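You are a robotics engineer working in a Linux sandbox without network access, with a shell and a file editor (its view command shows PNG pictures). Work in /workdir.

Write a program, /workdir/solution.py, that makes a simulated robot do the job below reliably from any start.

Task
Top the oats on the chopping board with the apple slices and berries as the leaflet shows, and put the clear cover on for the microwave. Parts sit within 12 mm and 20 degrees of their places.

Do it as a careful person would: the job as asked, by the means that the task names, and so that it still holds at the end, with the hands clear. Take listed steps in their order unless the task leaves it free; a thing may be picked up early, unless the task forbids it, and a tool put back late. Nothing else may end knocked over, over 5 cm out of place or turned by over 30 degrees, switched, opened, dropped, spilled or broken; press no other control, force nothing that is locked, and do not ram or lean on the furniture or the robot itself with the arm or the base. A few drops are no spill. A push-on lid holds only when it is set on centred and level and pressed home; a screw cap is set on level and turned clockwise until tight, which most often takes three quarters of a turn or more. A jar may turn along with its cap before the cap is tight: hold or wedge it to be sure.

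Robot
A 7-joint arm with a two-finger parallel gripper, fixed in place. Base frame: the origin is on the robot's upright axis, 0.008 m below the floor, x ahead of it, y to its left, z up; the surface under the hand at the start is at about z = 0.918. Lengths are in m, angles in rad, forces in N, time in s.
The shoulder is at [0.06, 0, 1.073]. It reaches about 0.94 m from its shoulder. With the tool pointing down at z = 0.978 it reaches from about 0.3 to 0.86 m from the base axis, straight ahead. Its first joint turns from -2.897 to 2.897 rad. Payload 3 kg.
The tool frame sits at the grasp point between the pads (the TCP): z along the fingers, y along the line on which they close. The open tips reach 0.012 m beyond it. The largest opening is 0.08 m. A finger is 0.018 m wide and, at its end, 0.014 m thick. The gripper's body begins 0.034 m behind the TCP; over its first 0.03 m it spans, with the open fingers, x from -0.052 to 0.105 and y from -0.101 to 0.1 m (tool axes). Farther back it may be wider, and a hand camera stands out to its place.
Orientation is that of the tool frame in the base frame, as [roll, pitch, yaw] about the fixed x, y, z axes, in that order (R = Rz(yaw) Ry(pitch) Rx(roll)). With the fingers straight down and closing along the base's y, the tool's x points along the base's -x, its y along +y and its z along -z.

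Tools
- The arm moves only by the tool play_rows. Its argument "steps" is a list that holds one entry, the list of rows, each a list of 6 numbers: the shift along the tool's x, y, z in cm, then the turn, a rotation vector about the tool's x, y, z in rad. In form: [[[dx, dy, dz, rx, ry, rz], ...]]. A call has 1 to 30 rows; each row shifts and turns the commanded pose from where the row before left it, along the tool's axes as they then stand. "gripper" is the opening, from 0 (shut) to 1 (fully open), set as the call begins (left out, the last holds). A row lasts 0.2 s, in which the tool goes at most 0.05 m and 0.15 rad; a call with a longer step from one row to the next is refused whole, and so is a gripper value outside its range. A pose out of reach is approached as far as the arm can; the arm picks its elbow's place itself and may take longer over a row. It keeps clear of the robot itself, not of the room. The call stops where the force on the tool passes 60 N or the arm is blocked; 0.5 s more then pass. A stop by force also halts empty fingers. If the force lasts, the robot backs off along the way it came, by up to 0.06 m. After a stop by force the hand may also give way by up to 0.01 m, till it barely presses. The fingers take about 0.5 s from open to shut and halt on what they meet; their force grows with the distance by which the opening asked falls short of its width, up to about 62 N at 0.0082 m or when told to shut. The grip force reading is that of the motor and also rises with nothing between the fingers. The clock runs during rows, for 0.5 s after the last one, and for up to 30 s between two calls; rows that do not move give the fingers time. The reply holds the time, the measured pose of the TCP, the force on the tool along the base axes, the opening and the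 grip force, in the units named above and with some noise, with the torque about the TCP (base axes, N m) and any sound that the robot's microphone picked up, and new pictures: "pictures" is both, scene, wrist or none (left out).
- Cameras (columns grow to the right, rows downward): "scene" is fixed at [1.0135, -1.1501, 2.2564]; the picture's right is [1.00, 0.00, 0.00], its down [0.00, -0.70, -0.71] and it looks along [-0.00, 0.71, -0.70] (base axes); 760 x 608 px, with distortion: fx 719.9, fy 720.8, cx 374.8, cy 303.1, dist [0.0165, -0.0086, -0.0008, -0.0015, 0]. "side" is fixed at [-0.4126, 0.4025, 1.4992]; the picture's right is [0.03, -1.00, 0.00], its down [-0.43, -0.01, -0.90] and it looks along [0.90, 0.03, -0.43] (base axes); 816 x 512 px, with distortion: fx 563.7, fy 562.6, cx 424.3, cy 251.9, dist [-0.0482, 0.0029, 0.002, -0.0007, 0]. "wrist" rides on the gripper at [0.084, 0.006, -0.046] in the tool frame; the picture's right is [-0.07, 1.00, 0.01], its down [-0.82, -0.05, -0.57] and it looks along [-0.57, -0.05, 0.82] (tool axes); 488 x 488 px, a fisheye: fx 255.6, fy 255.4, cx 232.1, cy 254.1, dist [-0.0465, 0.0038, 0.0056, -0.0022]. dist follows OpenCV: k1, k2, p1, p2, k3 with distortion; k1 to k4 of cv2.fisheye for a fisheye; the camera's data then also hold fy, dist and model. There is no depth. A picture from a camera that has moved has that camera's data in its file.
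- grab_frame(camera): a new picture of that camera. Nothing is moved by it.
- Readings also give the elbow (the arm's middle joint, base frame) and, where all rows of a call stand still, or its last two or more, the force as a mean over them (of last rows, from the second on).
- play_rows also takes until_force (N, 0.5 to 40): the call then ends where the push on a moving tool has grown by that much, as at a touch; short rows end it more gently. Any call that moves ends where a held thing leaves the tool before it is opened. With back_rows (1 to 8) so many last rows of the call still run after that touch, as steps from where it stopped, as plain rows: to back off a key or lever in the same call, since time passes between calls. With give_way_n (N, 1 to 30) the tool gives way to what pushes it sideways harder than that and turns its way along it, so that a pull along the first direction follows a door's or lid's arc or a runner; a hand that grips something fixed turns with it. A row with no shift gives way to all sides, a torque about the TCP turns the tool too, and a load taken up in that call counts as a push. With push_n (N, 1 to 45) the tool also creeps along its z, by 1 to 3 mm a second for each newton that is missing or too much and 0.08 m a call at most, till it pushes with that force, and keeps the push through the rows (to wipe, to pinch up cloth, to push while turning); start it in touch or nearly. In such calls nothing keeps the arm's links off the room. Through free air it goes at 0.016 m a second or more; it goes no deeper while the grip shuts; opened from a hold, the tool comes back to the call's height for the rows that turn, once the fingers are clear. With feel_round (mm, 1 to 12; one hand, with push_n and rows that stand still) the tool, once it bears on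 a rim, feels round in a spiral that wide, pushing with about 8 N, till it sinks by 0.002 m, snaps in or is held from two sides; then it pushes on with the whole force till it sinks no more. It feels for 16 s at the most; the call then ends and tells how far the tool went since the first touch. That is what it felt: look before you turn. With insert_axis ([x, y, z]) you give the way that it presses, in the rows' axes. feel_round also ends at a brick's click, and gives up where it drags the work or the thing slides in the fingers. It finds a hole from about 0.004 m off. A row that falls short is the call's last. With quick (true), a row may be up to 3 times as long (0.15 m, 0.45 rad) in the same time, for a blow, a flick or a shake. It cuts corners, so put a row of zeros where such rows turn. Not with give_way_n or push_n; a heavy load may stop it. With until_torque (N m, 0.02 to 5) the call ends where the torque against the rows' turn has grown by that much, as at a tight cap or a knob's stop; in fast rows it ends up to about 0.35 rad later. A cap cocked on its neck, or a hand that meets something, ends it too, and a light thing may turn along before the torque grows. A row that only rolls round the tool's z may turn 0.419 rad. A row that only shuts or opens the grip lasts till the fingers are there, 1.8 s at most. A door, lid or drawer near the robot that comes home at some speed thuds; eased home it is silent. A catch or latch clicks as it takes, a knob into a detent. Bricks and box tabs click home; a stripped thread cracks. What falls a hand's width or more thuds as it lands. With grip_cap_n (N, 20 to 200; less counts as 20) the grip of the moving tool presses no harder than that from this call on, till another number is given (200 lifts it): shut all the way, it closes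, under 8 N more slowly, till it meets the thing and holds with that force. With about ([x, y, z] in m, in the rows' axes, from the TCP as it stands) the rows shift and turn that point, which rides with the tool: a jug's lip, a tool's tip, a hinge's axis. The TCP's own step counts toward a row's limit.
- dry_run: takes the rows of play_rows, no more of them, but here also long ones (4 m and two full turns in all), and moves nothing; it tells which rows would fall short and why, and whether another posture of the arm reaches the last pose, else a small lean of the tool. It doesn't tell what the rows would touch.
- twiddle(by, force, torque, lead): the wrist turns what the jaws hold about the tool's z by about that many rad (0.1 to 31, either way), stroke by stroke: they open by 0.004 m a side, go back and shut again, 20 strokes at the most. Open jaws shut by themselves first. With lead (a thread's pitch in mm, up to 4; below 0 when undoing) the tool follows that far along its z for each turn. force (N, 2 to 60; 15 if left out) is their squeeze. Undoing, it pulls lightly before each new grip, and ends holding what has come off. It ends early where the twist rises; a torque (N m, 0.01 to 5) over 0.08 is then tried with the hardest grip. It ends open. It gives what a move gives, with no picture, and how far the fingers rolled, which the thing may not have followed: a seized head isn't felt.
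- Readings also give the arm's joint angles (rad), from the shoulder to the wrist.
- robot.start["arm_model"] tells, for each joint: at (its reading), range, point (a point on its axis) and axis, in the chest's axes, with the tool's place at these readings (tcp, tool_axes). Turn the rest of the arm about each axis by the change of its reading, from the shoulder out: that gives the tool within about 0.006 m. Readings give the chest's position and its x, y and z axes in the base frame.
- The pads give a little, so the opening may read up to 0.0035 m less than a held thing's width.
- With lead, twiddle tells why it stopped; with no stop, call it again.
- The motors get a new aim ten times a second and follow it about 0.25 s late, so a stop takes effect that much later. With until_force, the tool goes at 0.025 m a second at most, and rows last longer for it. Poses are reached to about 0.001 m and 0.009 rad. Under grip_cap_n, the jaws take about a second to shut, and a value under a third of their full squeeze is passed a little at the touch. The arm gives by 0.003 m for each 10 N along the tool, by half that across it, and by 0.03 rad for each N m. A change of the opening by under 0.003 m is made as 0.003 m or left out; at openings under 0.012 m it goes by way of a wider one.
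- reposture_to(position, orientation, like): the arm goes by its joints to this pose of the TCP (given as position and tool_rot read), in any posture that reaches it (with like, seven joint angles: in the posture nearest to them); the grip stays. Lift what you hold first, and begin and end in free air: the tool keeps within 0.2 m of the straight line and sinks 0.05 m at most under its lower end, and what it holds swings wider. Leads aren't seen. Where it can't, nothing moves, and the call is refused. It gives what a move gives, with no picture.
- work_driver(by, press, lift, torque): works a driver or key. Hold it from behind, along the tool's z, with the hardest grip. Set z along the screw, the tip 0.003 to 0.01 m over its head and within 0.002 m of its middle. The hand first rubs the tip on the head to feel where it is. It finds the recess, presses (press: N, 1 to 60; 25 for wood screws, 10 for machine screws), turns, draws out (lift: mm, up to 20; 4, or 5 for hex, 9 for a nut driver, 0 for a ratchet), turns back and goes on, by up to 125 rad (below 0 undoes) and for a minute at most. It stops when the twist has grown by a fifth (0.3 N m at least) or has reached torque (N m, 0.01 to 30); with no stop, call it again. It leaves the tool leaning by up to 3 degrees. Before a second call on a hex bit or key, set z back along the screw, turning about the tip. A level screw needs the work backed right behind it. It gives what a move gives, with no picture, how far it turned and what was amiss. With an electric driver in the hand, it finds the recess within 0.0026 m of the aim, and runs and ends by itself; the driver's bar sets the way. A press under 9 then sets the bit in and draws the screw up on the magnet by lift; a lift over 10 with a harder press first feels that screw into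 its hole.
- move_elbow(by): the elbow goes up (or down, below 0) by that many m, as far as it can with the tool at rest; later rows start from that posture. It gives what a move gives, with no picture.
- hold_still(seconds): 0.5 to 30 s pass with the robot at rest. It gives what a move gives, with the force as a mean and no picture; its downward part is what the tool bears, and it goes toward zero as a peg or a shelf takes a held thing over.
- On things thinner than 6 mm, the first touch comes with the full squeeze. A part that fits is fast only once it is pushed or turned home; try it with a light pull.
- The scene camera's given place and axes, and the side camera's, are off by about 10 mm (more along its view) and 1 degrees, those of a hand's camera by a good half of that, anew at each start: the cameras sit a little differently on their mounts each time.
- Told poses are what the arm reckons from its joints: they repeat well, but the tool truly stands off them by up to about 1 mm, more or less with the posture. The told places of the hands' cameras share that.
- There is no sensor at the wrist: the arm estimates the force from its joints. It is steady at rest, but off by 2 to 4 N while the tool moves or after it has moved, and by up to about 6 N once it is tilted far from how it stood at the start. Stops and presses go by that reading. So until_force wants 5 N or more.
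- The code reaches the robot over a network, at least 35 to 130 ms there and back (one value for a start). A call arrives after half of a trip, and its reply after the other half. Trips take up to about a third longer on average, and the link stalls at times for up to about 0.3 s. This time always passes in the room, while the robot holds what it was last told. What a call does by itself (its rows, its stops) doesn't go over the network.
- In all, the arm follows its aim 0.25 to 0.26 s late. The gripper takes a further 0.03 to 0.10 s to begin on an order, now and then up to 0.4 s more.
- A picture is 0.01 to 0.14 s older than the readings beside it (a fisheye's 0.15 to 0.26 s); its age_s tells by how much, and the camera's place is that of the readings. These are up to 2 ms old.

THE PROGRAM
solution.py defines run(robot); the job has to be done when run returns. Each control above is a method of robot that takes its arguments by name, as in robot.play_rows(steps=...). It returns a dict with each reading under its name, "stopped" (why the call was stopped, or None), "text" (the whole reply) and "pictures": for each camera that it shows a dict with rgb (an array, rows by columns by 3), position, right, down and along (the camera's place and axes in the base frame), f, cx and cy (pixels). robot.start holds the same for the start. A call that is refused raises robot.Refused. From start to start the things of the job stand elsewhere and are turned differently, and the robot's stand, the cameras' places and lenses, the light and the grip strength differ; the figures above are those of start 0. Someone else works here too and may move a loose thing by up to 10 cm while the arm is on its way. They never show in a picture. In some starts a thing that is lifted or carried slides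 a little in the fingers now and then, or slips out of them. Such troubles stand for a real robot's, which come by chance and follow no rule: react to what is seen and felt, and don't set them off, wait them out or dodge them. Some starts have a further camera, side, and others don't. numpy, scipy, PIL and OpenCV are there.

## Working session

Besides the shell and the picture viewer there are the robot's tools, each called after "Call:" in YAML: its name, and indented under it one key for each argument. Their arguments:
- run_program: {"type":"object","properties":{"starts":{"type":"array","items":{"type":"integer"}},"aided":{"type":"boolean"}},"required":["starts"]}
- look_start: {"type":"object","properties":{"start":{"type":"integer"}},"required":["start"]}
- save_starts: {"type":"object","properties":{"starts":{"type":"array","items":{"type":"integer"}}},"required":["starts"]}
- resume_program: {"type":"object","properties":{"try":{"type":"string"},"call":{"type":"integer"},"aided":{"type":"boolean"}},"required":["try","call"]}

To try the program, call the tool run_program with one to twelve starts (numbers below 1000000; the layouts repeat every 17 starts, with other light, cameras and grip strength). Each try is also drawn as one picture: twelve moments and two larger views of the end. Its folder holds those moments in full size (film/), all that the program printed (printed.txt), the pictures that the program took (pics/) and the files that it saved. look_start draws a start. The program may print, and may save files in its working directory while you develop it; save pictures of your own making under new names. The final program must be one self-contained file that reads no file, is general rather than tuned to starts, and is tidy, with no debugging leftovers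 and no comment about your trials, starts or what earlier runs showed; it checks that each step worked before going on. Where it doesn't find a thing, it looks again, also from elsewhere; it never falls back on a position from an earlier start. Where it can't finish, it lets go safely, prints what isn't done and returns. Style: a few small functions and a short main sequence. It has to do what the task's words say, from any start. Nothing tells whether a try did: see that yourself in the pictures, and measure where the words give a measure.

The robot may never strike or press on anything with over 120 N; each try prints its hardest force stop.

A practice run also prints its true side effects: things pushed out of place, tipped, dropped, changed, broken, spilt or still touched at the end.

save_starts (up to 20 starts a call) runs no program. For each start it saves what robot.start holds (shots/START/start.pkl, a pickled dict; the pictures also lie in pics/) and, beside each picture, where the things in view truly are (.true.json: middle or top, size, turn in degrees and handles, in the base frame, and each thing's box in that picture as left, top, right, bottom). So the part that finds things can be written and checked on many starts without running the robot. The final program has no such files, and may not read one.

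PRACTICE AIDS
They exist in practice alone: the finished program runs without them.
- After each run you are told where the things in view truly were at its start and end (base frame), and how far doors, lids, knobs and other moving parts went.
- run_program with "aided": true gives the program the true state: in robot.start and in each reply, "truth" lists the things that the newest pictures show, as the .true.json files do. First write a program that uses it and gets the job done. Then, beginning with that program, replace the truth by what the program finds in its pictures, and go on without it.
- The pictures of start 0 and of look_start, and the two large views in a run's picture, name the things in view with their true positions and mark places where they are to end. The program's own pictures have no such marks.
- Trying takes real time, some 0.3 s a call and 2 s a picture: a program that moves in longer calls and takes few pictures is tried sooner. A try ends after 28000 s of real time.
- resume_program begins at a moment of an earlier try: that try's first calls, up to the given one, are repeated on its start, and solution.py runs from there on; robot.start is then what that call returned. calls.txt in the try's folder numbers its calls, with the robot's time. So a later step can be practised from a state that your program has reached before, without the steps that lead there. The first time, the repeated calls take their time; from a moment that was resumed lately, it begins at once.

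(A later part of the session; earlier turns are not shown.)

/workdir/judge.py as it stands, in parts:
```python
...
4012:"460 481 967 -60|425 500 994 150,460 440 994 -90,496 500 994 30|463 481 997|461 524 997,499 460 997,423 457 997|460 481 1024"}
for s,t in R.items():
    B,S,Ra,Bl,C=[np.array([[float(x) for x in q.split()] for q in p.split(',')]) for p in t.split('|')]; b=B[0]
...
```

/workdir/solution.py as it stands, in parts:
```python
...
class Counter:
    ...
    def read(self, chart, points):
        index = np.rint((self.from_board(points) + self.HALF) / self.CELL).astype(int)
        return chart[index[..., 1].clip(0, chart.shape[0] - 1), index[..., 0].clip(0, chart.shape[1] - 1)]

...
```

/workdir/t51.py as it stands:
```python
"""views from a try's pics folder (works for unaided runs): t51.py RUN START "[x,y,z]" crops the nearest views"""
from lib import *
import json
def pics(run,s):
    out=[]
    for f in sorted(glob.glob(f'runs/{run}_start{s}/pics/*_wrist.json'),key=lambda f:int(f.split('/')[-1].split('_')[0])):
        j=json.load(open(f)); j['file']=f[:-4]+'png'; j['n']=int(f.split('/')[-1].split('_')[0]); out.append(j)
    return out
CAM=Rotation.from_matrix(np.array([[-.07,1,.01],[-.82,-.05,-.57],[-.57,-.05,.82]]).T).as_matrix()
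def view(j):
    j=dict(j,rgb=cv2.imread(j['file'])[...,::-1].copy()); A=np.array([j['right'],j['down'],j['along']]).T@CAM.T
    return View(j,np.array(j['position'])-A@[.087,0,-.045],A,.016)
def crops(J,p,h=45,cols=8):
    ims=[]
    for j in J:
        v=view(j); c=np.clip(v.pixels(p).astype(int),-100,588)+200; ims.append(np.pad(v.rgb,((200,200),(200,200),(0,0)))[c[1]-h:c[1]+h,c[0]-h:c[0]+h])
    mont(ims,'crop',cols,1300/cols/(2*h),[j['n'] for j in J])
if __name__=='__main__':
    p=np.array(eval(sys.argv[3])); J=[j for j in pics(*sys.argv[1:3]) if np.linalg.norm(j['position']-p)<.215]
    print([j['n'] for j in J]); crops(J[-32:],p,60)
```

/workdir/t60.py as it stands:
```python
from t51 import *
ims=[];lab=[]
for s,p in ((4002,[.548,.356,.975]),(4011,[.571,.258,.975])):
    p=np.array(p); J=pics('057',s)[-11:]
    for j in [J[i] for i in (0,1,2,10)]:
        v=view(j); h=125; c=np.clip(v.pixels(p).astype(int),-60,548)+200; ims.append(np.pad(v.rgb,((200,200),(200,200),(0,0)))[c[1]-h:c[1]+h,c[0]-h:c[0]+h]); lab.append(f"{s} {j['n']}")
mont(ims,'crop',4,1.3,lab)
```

Call:
run_program:
  starts: [4013,4014,4015,4016,4017,4018,4019,4020,4025,4026,4027,4028]

```text
start 4013: the program ran to its end; ended at 554 s after 344 calls; force stops 0; side effects: none; picture: runs/058_start4013/film.png
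truly, at the start (base frame, m): oat bowl middle [0.54, 0.387, 0.95], turned -39.0 degrees; apple slice middle [0.64, 0.166, 0.924], turned -111.0 degrees; blackberry middle [0.775, 0.331, 0.927], turned -97.0 degrees; apple slice middle [0.507, 0.271, 0.924], turned -127.0 degrees; blackberry middle [0.676, 0.143, 0.912], turned -154.0 degrees; apple slice middle [0.625, 0.316, 0.924], turned 115.0 degrees; blackberry middle [0.755, 0.287, 0.927], turned -112.0 degrees; raspberry middle [0.437, 0.31, 0.927], turned 46.0 degrees; microwave cover middle [0.419, 0.505, 0.949], turned 52.0 degrees; chopping board middle [0.524, 0.4, 0.909], turned -39.0 degrees; apple middle [0.224, 0.554, 0.934], turned -82.0 degrees
truly, at the end (base frame, m): oat bowl middle [0.54, 0.387, 0.95], turned -39.0 degrees; apple slice middle [0.566, 0.419, 0.977], turned 51.0 degrees; blackberry middle [0.582, 0.379, 0.98], turned -136.0 degrees; apple slice middle [0.499, 0.394, 0.977], turned 170.0 degrees; blackberry middle [0.512, 0.354, 0.98], turned -90.0 degrees; apple slice middle [0.555, 0.348, 0.977], turned -70.0 degrees; blackberry middle [0.524, 0.426, 0.98], turned -75.0 degrees; raspberry middle [0.54, 0.384, 0.98], turned 103.0 degrees; microwave cover middle [0.541, 0.391, 1.007], turned 41.0 degrees; chopping board middle [0.524, 0.4, 0.909], turned -39.0 degrees; leaflet middle [0.557, 0.712, 1.033], turned -40.0 degrees; apple middle [0.224, 0.554, 0.934], turned -82.0 degrees
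truly, parts that move: pantry cupboard drawer slides from 0 (shut) to 445 (open) mm: 0 at the start, 0 to 0 on the way, 0 at the end
The oats are topped and covered.

start 4014: the program ran to its end; ended at 742 s after 460 calls; force stops 0; side effects: none; picture: runs/058_start4014/film.png
truly, at the start (base frame, m): oat bowl middle [0.612, 0.434, 0.966], turned -36.0 degrees; apple slice middle [0.806, 0.36, 0.94], turned 42.0 degrees; blackberry middle [0.614, 0.212, 0.93], turned 140.0 degrees; apple slice middle [0.444, 0.37, 0.929], turned 101.0 degrees; blackberry middle [0.769, 0.418, 0.944], turned -177.0 degrees; apple slice middle [0.523, 0.341, 0.94], turned -23.0 degrees; blackberry middle [0.773, 0.264, 0.944], turned -2.0 degrees; raspberry middle [0.679, 0.231, 0.943], turned -109.0 degrees; microwave cover middle [0.446, 0.545, 0.965], turned 151.0 degrees; apple middle [0.299, 0.58, 0.952], turned -111.0 degrees; pot holder middle [0.197, 0.746, 0.922], its own corners [[0.054, 0.749, 0.923], [0.176, 0.607, 0.922], [0.334, 0.742, 0.923], [0.211, 0.884, 0.923]], 100% lying open
truly, at the end (base frame, m): oat bowl middle [0.612, 0.434, 0.966], turned -36.0 degrees; apple slice middle [0.573, 0.438, 0.993], turned 175.0 degrees; blackberry middle [0.594, 0.474, 0.996], turned 178.0 degrees; apple slice middle [0.629, 0.396, 0.993], turned -66.0 degrees; blackberry middle [0.657, 0.429, 0.997], turned 146.0 degrees; apple slice middle [0.636, 0.468, 0.993], turned 54.0 degrees; blackberry middle [0.585, 0.397, 0.997], turned -8.0 degrees; raspberry middle [0.609, 0.434, 0.996], turned -17.0 degrees; microwave cover middle [0.611, 0.432, 1.024], turned 144.0 degrees; chopping board middle [0.593, 0.431, 0.926], turned -42.0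 degrees; leaflet middle [0.643, 0.725, 1.059], turned -45.0 degrees; apple middle [0.299, 0.58, 0.952], turned -111.0 degrees
truly, parts that move: kitchen scale tare button slides from 0 (shut) to 2 (open) mm: -0 at the start, -0 to -0 on the way, -0 at the end
The oats are topped and covered.

start 4015: the program ran to its end; ended at 627 s after 376 calls; force stops 0; side effects: none; picture: runs/058_start4015/film.png
truly, at the start (base frame, m): oat bowl middle [0.489, 0.322, 0.947], turned -50.0 degrees; apple slice middle [0.76, 0.314, 0.921], turned -87.0 degrees; blackberry middle [0.557, 0.391, 0.924], turned 112.0 degrees; apple slice middle [0.55, 0.569, 0.921], turned -13.0 degrees; blackberry middle [0.692, 0.326, 0.924], turned -16.0 degrees; apple slice middle [0.663, 0.462, 0.921], turned 162.0 degrees; blackberry middle [0.714, 0.364, 0.924], turned 122.0 degrees; raspberry middle [0.668, 0.35, 0.924], turned 89.0 degrees; microwave cover middle [0.41, 0.546, 0.946], turned -166.0 degrees; chopping board middle [0.537, 0.435, 0.907], turned -50.0 degrees; apple middle [0.295, 0.655, 0.933], turned -175.0 degrees
truly, at the end (base frame, m): oat bowl middle [0.462, 0.398, 0.947], turned -52.0 degrees; apple slice middle [0.424, 0.413, 0.974], turned 158.0 degrees; blackberry middle [0.504, 0.382, 0.977], turned 88.0 degrees; apple slice middle [0.467, 0.358, 0.974], turned -82.0 degrees; blackberry middle [0.456, 0.441, 0.977], turned 8.0 degrees; apple slice middle [0.494, 0.422, 0.974], turned 37.0 degrees; blackberry middle [0.427, 0.371, 0.977], turned 101.0 degrees; raspberry middle [0.463, 0.394, 0.977], turned 45.0 degrees; microwave cover middle [0.462, 0.397, 1.004], turned 168.0 degrees; chopping board middle [0.536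, 0.436, 0.907], turned -50.0 degrees; apple middle [0.295, 0.655, 0.933], turned -175.0 degrees; leaflet middle [0.648, 0.716, 1.036], turned -51.0 degrees
truly, parts that move: kitchen scale tare button slides from 0 (shut) to 2 (open) mm: -0 at the start, -0 to -0 on the way, -0 at the end
The oats are topped and covered.

start 4016: the program ran to its end; ended at 807 s after 504 calls; force stops 0; side effects: none; picture: runs/058_start4016/film.png
truly, at the start (base frame, m): oat bowl middle [0.51, 0.396, 0.967], turned -34.0 degrees; apple slice middle [0.535, 0.188, 0.942], turned 4.0 degrees; blackberry middle [0.614, 0.214, 0.945], turned -84.0 degrees; apple slice middle [0.387, 0.383, 0.942], turned -72.0 degrees; blackberry middle [0.419, 0.291, 0.931], turned -53.0 degrees; apple slice middle [0.673, 0.309, 0.942], turned 59.0 degrees; blackberry middle [0.544, 0.212, 0.945], turned 16.0 degrees; raspberry middle [0.679, 0.22, 0.944], turned 78.0 degrees; microwave cover middle [0.375, 0.53, 0.967], turned -155.0 degrees; apple middle [0.243, 0.622, 0.953], turned -142.0 degrees; pot holder middle [0.176, 0.785, 0.923], its own corners [[0.035, 0.811, 0.924], [0.133, 0.651, 0.923], [0.31, 0.76, 0.923], [0.212, 0.919, 0.924]], 100% lying open
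truly, at the end (base frame, m): oat bowl middle [0.51, 0.396, 0.967], turned -34.0 degrees; apple slice middle [0.533, 0.428, 0.995], turned 56.0 degrees; blackberry middle [0.486, 0.36, 0.998], turned -88.0 degrees; apple slice middle [0.528, 0.359, 0.995], turned -64.0 degrees; blackberry middle [0.554, 0.393, 0.997], turned -100.0 degrees; apple slice middle [0.468, 0.398, 0.995], turned 176.0 degrees; blackberry middle [0.49, 0.435, 0.998], turned 58.0 degrees; raspberry middle [0.513, 0.398, 0.997], turned -128.0 degrees; microwave cover middle [0.51, 0.398, 1.025], turned -154.0 degrees; chopping board middle [0.505, 0.404, 0.927], turned -52.0 degrees; leaflet middle [0.618, 0.664, 1.059], turned -53.0 degrees; apple middle [0.243, 0.622, 0.953], turned -142.0 degrees
truly, parts that move: kitchen scale tare button slides from 0 (shut) to 2 (open) mm: -0 at the start, -0 to -0 on the way, -0 at the end
Looking again: stopped in row 3: the held thing left the tool; the commanded pose is now the measured one.
The oats are topped and covered.

start 4017: the program ran to its end; ended at 636 s after 413 calls; force stops 0; side effects: none; picture: runs/058_start4017/film.png
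truly, at the start (base frame, m): oat bowl middle [0.645, 0.342, 0.966], turned -42.0 degrees; apple slice middle [0.453, 0.387, 0.94], turned 20.0 degrees; blackberry middle [0.814, 0.346, 0.929], turned -131.0 degrees; apple slice middle [0.689, 0.092, 0.926], turned 16.0 degrees; blackberry middle [0.68, 0.447, 0.944], turned -173.0 degrees; apple slice middle [0.667, 0.201, 0.94], turned 173.0 degrees; blackberry middle [0.759, 0.181, 0.944], turned 161.0 degrees; raspberry middle [0.672, 0.143, 0.943], turned 124.0 degrees; microwave cover middle [0.511, 0.495, 0.965], turned 135.0 degrees; chopping board middle [0.62, 0.371, 0.925], turned -50.0 degrees
truly, at the end (base frame, m): oat bowl middle [0.574, 0.333, 0.966], turned -42.0 degrees; apple slice middle [0.584, 0.294, 0.993], turned -72.0 degrees; blackberry middle [0.542, 0.299, 0.997], turned -128.0 degrees; apple slice middle [0.6, 0.364, 0.993], turned 48.0 degrees; blackberry middle [0.616, 0.325, 0.997], turned 131.0 degrees; apple slice middle [0.534, 0.341, 0.993], turned 167.0 degrees; blackberry middle [0.56, 0.375, 0.997], turned -151.0 degrees; raspberry middle [0.574, 0.329, 0.996], turned 164.0 degrees; microwave cover middle [0.573, 0.333, 1.024], turned 124.0 degrees; chopping board middle [0.618, 0.37, 0.925], turned -50.0 degrees; apple middle [0.372, 0.565, 0.951], turned -116.0 degrees; leaflet middle [0.726, 0.606, 1.045], turned -49.0 degrees
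truly, parts that move: kitchen scale tare button slides from 0 (shut) to 2 (open) mm: -0 at the start, -0 to -0 on the way, -0 at the end
The oats are topped and covered.

start 4018: the program ran to its end; ended at 837 s after 533 calls; force stops 0; side effects: none; picture: runs/058_start4018/film.png
truly, at the start (base frame, m): oat bowl middle [0.489, 0.421, 0.956], turned -37.0 degrees; apple slice middle [0.61, 0.264, 0.931], turned 77.0 degrees; blackberry middle [0.549, 0.197, 0.921], turned -77.0 degrees; apple slice middle [0.686, 0.426, 0.918], turned -65.0 degrees; blackberry middle [0.378, 0.363, 0.921], turned 115.0 degrees; apple slice middle [0.533, 0.528, 0.931], turned -67.0 degrees; blackberry middle [0.335, 0.399, 0.921], turned -137.0 degrees; raspberry middle [0.748, 0.327, 0.92], turned 29.0 degrees; microwave cover middle [0.36, 0.541, 0.956], turned -35.0 degrees; apple middle [0.207, 0.616, 0.942], turned -123.0 degrees; chopping board middle [0.474, 0.446, 0.916], turned -43.0 degrees
truly, at the end (base frame, m): oat bowl middle [0.525, 0.381, 0.956], turned -37.0 degrees; apple slice middle [0.548, 0.412, 0.984], turned 53.0 degrees; blackberry middle [0.508, 0.422, 0.987], turned -9.0 degrees; apple slice middle [0.484, 0.386, 0.984], turned 173.0 degrees; blackberry middle [0.568, 0.376, 0.987], turned 62.0 degrees; apple slice middle [0.542, 0.343, 0.984], turned -68.0 degrees; blackberry middle [0.499, 0.346, 0.987], turned -129.0 degrees; raspberry middle [0.528, 0.384, 0.986], turned -91.0 degrees; microwave cover middle [0.525, 0.384, 1.014], turned -38.0 degrees; chopping board middle [0.475, 0.445, 0.916], turned -43.0 degrees; leaflet middle [0.515, 0.738, 1.035], turned -43.0 degrees; spoon middle [0.741, 0.541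, 0.918], turned -86.0 degrees; apple middle [0.207, 0.616, 0.942], turned -123.0 degrees
Looking again: the arm fell short.
The oats are topped and covered.

start 4019: the program ran to its end; ended at 630 s after 402 calls; force stops 0; side effects: none; picture: runs/058_start4019/film.png
truly, at the start (base frame, m): oat bowl middle [0.548, 0.356, 0.954], turned -33.0 degrees; apple slice middle [0.688, 0.332, 0.928], turned -17.0 degrees; blackberry middle [0.697, 0.148, 0.917], turned -123.0 degrees; apple slice middle [0.816, 0.3, 0.914], turned -40.0 degrees; blackberry middle [0.799, 0.248, 0.917], turned -121.0 degrees; apple slice middle [0.658, 0.411, 0.928], turned 126.0 degrees; blackberry middle [0.611, 0.232, 0.931], turned 142.0 degrees; raspberry middle [0.622, 0.269, 0.93], turned 117.0 degrees; microwave cover middle [0.431, 0.503, 0.953], turned -20.0 degrees
truly, at the end (base frame, m): oat bowl middle [0.548, 0.356, 0.954], turned -33.0 degrees; apple slice middle [0.569, 0.389, 0.981], turned 57.0 degrees; blackberry middle [0.524, 0.317, 0.984], turned -111.0 degrees; apple slice middle [0.507, 0.359, 0.981], turned 177.0 degrees; blackberry middle [0.59, 0.355, 0.984], turned -168.0 degrees; apple slice middle [0.566, 0.319, 0.981], turned -63.0 degrees; blackberry middle [0.527, 0.395, 0.984], turned 140.0 degrees; raspberry middle [0.543, 0.357, 0.983], turned 167.0 degrees; microwave cover middle [0.547, 0.355, 1.011], turned -52.0 degrees; chopping board middle [0.546, 0.382, 0.913], turned -46.0 degrees; apple middle [0.277, 0.552, 0.939], turned -161.0 degrees; leaflet middle [0.616, 0.683, 1.031], turned -41.0 degrees
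truly, parts that move: kitchen scale tare button slides from 0 (shut) to 2 (open) mm: -0 at the start, -0 to -0 on the way, -0 at the end
The oats are topped and covered.

start 4020: the program ran to its end; ended at 590 s after 371 calls; force stops 0; side effects: none; picture: runs/058_start4020/film.png
truly, at the start (base frame, m): oat bowl middle [0.45, 0.432, 0.959], turned -45.0 degrees; apple slice middle [0.433, 0.28, 0.928], turned -136.0 degrees; blackberry middle [0.659, 0.378, 0.937], turned -74.0 degrees; apple slice middle [0.582, 0.222, 0.934], turned -35.0 degrees; blackberry middle [0.581, 0.357, 0.937], turned 72.0 degrees; apple slice middle [0.589, 0.469, 0.934], turned 155.0 degrees; blackberry middle [0.386, 0.347, 0.937], turned 109.0 degrees; raspberry middle [0.644, 0.315, 0.936], turned -123.0 degrees; microwave cover middle [0.311, 0.542, 0.959], turned -137.0 degrees; apple middle [0.167, 0.613, 0.944], turned -150.0 degrees; chopping board middle [0.45, 0.443, 0.918], turned -40.0 degrees
truly, at the end (base frame, m): oat bowl middle [0.45, 0.432, 0.959], turned -45.0 degrees; apple slice middle [0.407, 0.443, 0.987], turned 163.0 degrees; blackberry middle [0.418, 0.401, 0.99], turned -103.0 degrees; apple slice middle [0.477, 0.46, 0.987], turned 46.0 degrees; blackberry middle [0.439, 0.474, 0.99], turned 57.0 degrees; apple slice middle [0.46, 0.392, 0.987], turned -75.0 degrees; blackberry middle [0.492, 0.421, 0.99], turned -146.0 degrees; raspberry middle [0.451, 0.429, 0.989], turned -101.0 degrees; microwave cover middle [0.45, 0.432, 1.017], turned -153.0 degrees; chopping board middle [0.45, 0.443, 0.918], turned -40.0 degrees; leaflet middle [0.509, 0.735, 1.049], turned -40.0 degrees; apple middle [0.167, 0.613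, 0.944], turned -150.0 degrees
The oats are topped and covered.

start 4025: the program ran to its end; ended at 592 s after 371 calls; force stops 0; side effects: none; picture: runs/058_start4025/film.png
truly, at the start (base frame, m): oat bowl middle [0.404, 0.266, 0.938], turned 40.0 degrees; apple slice middle [0.548, 0.451, 0.925], turned 51.0 degrees; blackberry middle [0.586, 0.257, 0.929], turned -6.0 degrees; apple slice middle [0.612, 0.521, 0.925], turned -71.0 degrees; blackberry middle [0.682, 0.249, 0.929], turned -136.0 degrees; apple slice middle [0.771, 0.275, 0.925], turned 50.0 degrees; blackberry middle [0.636, 0.186, 0.929], turned -150.0 degrees; raspberry middle [0.618, 0.399, 0.928], turned 2.0 degrees; microwave cover middle [0.372, 0.506, 0.95], turned 19.0 degrees; apple middle [0.287, 0.636, 0.937], turned -139.0 degrees; chopping board middle [0.546, 0.421, 0.911], turned -52.0 degrees
truly, at the end (base frame, m): oat bowl middle [0.404, 0.266, 0.938], turned 40.0 degrees; apple slice middle [0.39, 0.226, 0.965], turned -110.0 degrees; blackberry middle [0.433, 0.231, 0.968], turned 62.0 degrees; apple slice middle [0.445, 0.272, 0.965], turned 9.0 degrees; blackberry middle [0.42, 0.307, 0.968], turned -128.0 degrees; apple slice middle [0.377, 0.296, 0.965], turned 131.0 degrees; blackberry middle [0.361, 0.258, 0.968], turned 160.0 degrees; raspberry middle [0.402, 0.268, 0.967], turned 34.0 degrees; microwave cover middle [0.403, 0.266, 0.995], turned 0.0 degrees; chopping board middle [0.546, 0.421, 0.911], turned -52.0 degrees; apple middle [0.287, 0.636, 0.937], turned -139.0 degrees
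truly, parts that move: kitchen scale tare button slides from 0 (shut) to 2 (open) mm: -0 at the start, -0 to -0 on the way, -0 at the end
The oats are topped and covered.

start 4026: the program ran to its end; ended at 805 s after 541 calls; force stops 0; side effects: none; picture: runs/058_start4026/film.png
truly, at the start (base frame, m): oat bowl middle [0.474, 0.44, 0.947], turned -32.0 degrees; apple slice middle [0.285, 0.422, 0.909], turned 121.0 degrees; blackberry middle [0.564, 0.561, 0.911], turned -101.0 degrees; apple slice middle [0.633, 0.478, 0.908], turned -38.0 degrees; blackberry middle [0.663, 0.341, 0.911], turned -77.0 degrees; apple slice middle [0.485, 0.26, 0.908], turned 33.0 degrees; blackberry middle [0.468, 0.614, 0.911], turned 60.0 degrees; raspberry middle [0.434, 0.637, 0.911], turned -11.0 degrees; microwave cover middle [0.321, 0.58, 0.946], turned 180.0 degrees; chopping board middle [0.436, 0.474, 0.907], turned -40.0 degrees
truly, at the end (base frame, m): oat bowl middle [0.39, 0.43, 0.947], turned -32.0 degrees; apple slice middle [0.409, 0.394, 0.974], turned -62.0 degrees; blackberry middle [0.433, 0.429, 0.977], turned -163.0 degrees; apple slice middle [0.349, 0.432, 0.974], turned 178.0 degrees; blackberry middle [0.369, 0.469, 0.978], turned -79.0 degrees; apple slice middle [0.412, 0.465, 0.974], turned 58.0 degrees; blackberry middle [0.367, 0.394, 0.978], turned -107.0 degrees; raspberry middle [0.386, 0.431, 0.977], turned 114.0 degrees; microwave cover middle [0.39, 0.43, 1.005], turned 177.0 degrees; chopping board middle [0.436, 0.474, 0.907], turned -40.0 degrees; apple middle [0.155, 0.628, 0.933], turned -55.0 degrees; leaflet middle [0.489, 0.767, 1.037], turned -40.0 degrees
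truly, parts that move: kitchen scale tare button slides from 0 (shut) to 2 (open) mm: -0 at the start, -0 to -0 on the way, -0 at the end
The oats are topped and covered.

start 4027: the program ran to its end; ended at 526 s after 339 calls; force stops 0; side effects: none; picture: runs/058_start4027/film.png
truly, at the start (base frame, m): oat bowl middle [0.494, 0.453, 0.96], turned -39.0 degrees; apple slice middle [0.382, 0.396, 0.929], turned 26.0 degrees; blackberry middle [0.632, 0.423, 0.937], turned -135.0 degrees; apple slice middle [0.619, 0.256, 0.934], turned -121.0 degrees; blackberry middle [0.538, 0.246, 0.922], turned -10.0 degrees; apple slice middle [0.584, 0.302, 0.934], turned 92.0 degrees; blackberry middle [0.702, 0.381, 0.937], turned -7.0 degrees; raspberry middle [0.656, 0.536, 0.922], turned -102.0 degrees; microwave cover middle [0.335, 0.588, 0.959], turned 2.0 degrees; chopping board middle [0.491, 0.474, 0.919], turned -39.0 degrees
truly, at the end (base frame, m): oat bowl middle [0.494, 0.453, 0.96], turned -39.0 degrees; apple slice middle [0.508, 0.416, 0.987], turned -69.0 degrees; blackberry middle [0.537, 0.447, 0.99], turned -128.0 degrees; apple slice middle [0.521, 0.485, 0.987], turned 52.0 degrees; blackberry middle [0.466, 0.418, 0.99], turned -18.0 degrees; apple slice middle [0.454, 0.459, 0.987], turned 171.0 degrees; blackberry middle [0.478, 0.494, 0.99], turned 14.0 degrees; raspberry middle [0.492, 0.454, 0.989], turned 166.0 degrees; microwave cover middle [0.494, 0.451, 1.017], turned -7.0 degrees; leaflet middle [0.517, 0.758, 1.044], turned -36.0 degrees; chopping board middle [0.491, 0.474, 0.919], turned -39.0 degrees; apple middle [0.202, 0.639, 0.944], turned -129.0 degrees; spoon middle [0.75, 0.548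, 0.92], turned -82.0 degrees
truly, parts that move: kitchen scale tare button slides from 0 (shut) to 2 (open) mm: -0 at the start, -0 to -0 on the way, -0 at the end
The oats are topped and covered.

start 4028: the program ran to its end; ended at 686 s after 449 calls; force stops 0; side effects: none; picture: runs/058_start4028/film.png
truly, at the start (base frame, m): oat bowl middle [0.478, 0.23, 0.946], turned -153.0 degrees; apple slice middle [0.417, 0.363, 0.928], turned 38.0 degrees; blackberry middle [0.596, 0.457, 0.932], turned -81.0 degrees; apple slice middle [0.597, 0.52, 0.914], turned 94.0 degrees; blackberry middle [0.526, 0.439, 0.932], turned 28.0 degrees; apple slice middle [0.748, 0.332, 0.915], turned -129.0 degrees; blackberry middle [0.533, 0.592, 0.917], turned 122.0 degrees; raspberry middle [0.62, 0.401, 0.931], turned -82.0 degrees; microwave cover middle [0.358, 0.496, 0.953], turned -83.0 degrees
truly, at the end (base frame, m): oat bowl middle [0.438, 0.22, 0.939], turned -157.0 degrees; apple slice middle [0.454, 0.182, 0.967], turned -67.0 degrees; blackberry middle [0.421, 0.26, 0.97], turned -58.0 degrees; apple slice middle [0.398, 0.226, 0.967], turned 172.0 degrees; blackberry middle [0.482, 0.215, 0.97], turned -54.0 degrees; apple slice middle [0.462, 0.253, 0.967], turned -127.0 degrees; blackberry middle [0.412, 0.185, 0.97], turned 130.0 degrees; raspberry middle [0.439, 0.217, 0.969], turned -66.0 degrees; microwave cover middle [0.438, 0.223, 0.997], turned -119.0 degrees; chopping board middle [0.48, 0.46, 0.913], turned -48.0 degrees
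The oats are topped and covered.
```

```bash
cd /workdir; python3 - <<'EOF'
s=open('judge.py').read()
i=s.index('R={'); j=s.index('for s,t in')
new='''R={
4013:"540 387 950 -39|566 419 977 51,499 394 977 170,555 348 977 -70|540 384 980|582 379 980,512 354 980,524 426 980|541 391 1007",
4014:"612 434 966 -36|573 438 993 175,629 396 993 -66,636 468 993 54|609 434 996|594 474 996,657 429 997,585 397 997|611 432 1024",
4015:"462 398 947 -52|424 413 974 158,467 358 974 -82,494 422 974 37|463 394 977|504 382 977,456 441 977,427 371 977|462 397 1004",
4016:"510 396 967 -34|533 428 995 56,528 359 995 -64,468 398 995 176|513 398 997|486 360 998,554 393 997,490 435 998|510 398 1025",
4017:"574 333 966 -42|584 294 993 -72,600 364 993 48,534 341 993 167|574 329 996|542 299 997,616 325 997,560 375 997|573 333 1024",
4018:"525 381 956 -37|548 412 984 53,484 386 984 173,542 343 984 -68|528 384 986|508 422 987,568 376 987,499 346 987|525 384 1014",
4019:"548 356 954 -33|569 389 981 57,507 359 981 177,566 319 981 -63|543 357 983|524 317 984,590 355 984,527 395 984|547 355 1011",
4020:"450 432 959 -45|407 443 987 163,477 460 987 46,460 392 987 -75|451 429 989|418 401 990,439 474 990,492 421 990|450 432 1017",
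4025:"404 266 938 40|390 226 965 -110,445 272 965 9,377 296 965 131|402 268 967|433 231 968,420 307 968,361 258 968|403 266 995",
4026:"390 430 947 -32|409 394 974 -62,349 432 974 178,412 465 974 58|386 431 977|433 429 977,369 469 978,367 394 978|390 430 1005",
4027:"494 453 960 -39|508 416 987 -69,521 485 987 52,454 459 987 171|492 454 989|537 447 990,466 418 990,478 494 990|494 451 1017",
4028:"438 220 939 -157|454 182 967 -67,398 226 967 172,462 253 967 -127|439 217 969|421 260 970,482 215 970,412 185 970|438 223 997"}
'''
open('judge2.py','w').write(s[:i]+new+s[j:])
EOF
python3 judge2.py | sed 's/np.float64//g'; cmp solution.py runs/058_start4028/solution.py && cmp solution.py runs/057_start4001/solution.py && echo same; python3 -m pyflakes solution.py 2>&1 | head -3; grep -n "#" solution.py | grep -v -- "-----" | cut -c1-130 | sed 's/.*#/#/'
```

```text
4013 slices mm [(2.2), (2.6), (2.8)] deg [0, -1, -1] rasp 3.0 black [(1.8), (1.2), (2.1)] cover 4.1 57.0 6
4014 slices mm [(0.2), (2.6), (2.7)] deg [1, 0, 0] rasp 3.0 black [(0.2), (1.3), (1.8)] cover 2.2 58.0 6
4015 slices mm [(1.9), (1.4), (1.3)] deg [0, 0, -1] rasp 4.1 black [(1.3), (0.6), (0.3)] cover 1.0 57.0 6
4016 slices mm [(1.2), (2.1), (3.2)] deg [0, 0, 0] rasp 3.6 black [(0.8), (0.1), (0.9)] cover 2.0 58.0 6
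4017 slices mm [(2.8), (2.0), (1.9)] deg [0, 0, -1] rasp 4.0 black [(2.9), (1.5), (0.4)] cover 1.0 58.0 6
4018 slices mm [(0.5), (2.3), (2.7)] deg [0, 0, -1] rasp 4.2 black [(0.5), (0.8), (0.5)] cover 3.0 58.0 6
4019 slices mm [(0.4), (2.3), (2.3)] deg [0, 0, 0] rasp 5.1 black [(2.1), (2.3), (1.0)] cover 1.4 57.0 6
4020 slices mm [(5.4), (0.7), (2.3)] deg [-2, 1, 0] rasp 3.2 black [(0.9), (0.6), (0.6)] cover 0.0 58.0 6
4025 slices mm [(3.4), (2.7), (1.9)] deg [0, -1, 1] rasp 2.8 black [(1.5), (1.0), (0.5)] cover 1.0 57.0 6
4026 slices mm [(1.7), (2.1), (2.3)] deg [0, 0, 0] rasp 4.1 black [(1.1), (0.4), (1.4)] cover 0.0 58.0 6
4027 slices mm [(0.6), (3.0), (1.5)] deg [0, 1, 0] rasp 2.2 black [(1.0), (0.9), (0.2)] cover 2.0 57.0 6
4028 slices mm [(2.2), (1.8), (1.9)] deg [0, -1, -180] rasp 3.2 black [(0.5), (0.5), (0.5)] cover 3.0 58.0 6
same
python3.13: No module named pyflakes
# what no picture shows is NaN
# level, from the shoulder
# The log of the light behind each pixel value; the camera squeezes its highlights.
# shift and turn in the camera's axes, see calibrate()
# heights and radii
# The brown specks in the oats (mm), with the bowl turned as the leaflet draws it.
# the knob's top over the bowl's rim
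# of the thing's own origin over what it stands on
# the way that a slice's skin faces, in its own axes
# a fruit's middle, the middle of the bowl's rim, the top of the cover's knob
# the sine of the flattest sight that counts
# from its lens
# from the wrist, x toward the shoulder
# places where a thing only seemed to be
# of the tool, where it was stopped short
# the load is the held thing's hull in the tool's axes
# for a lead that stays the likeliest
# Heading, width and cost: across a slice, or by its ends, square or askew.
# of the thing between the pads
# how much wider the jaws come in
# it settles before the jaws part
# a berry may be held unfelt
# The leaflet's steps: kind, distance from the bowl's middle, and angle in its drawing from above.
# Slices lie along their radius, with the skin to the anticlockwise side.
```

View /workdir/runs/058_start4028/film.png

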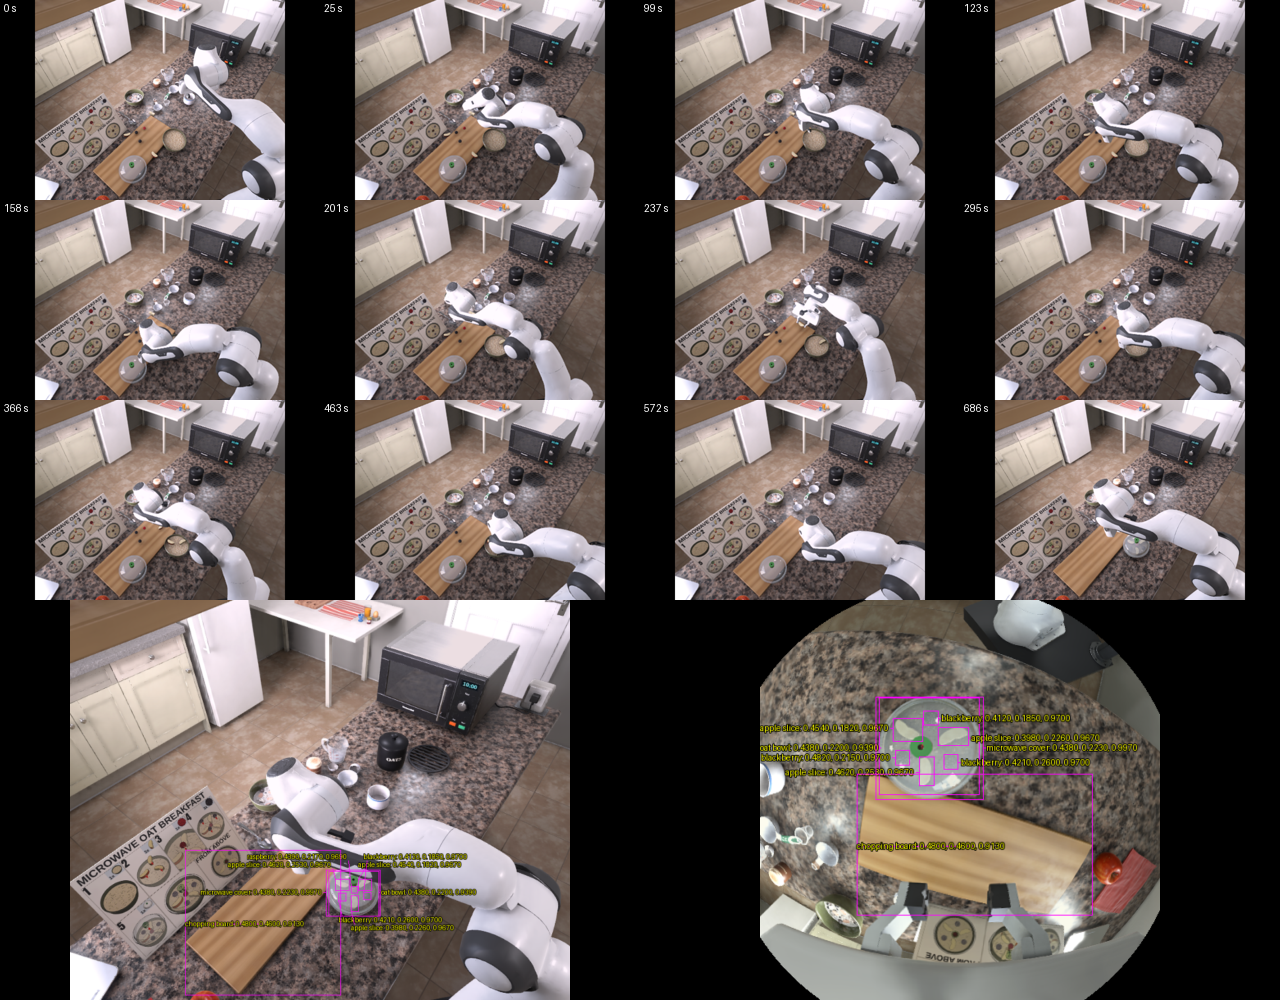

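```bash
cd /workdir && export OMP_NUM_THREADS=1 OPENBLAS_NUM_THREADS=1; sed -e "s/((4002,\[.548,.356,.975\]),(4011,\[.571,.258,.975\]))/((4028,[.438,.22,.96]),(4016,[.51,.396,.988]))/; s/'057'/'058'/" t60.py > t61.py; python3 t61.py; cmp solution.py final_v3.py.txt && python3 -c "import solution; print('ok')"
```

```text
ok
```

View /workdir/v/crop.png

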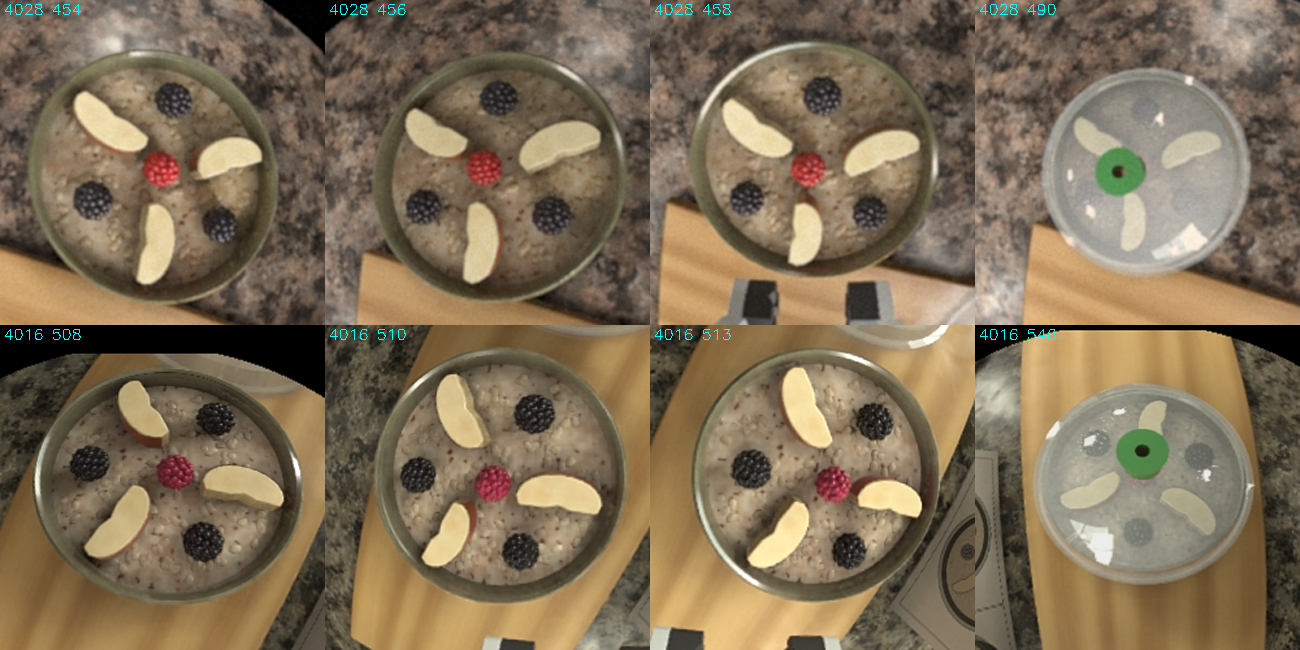

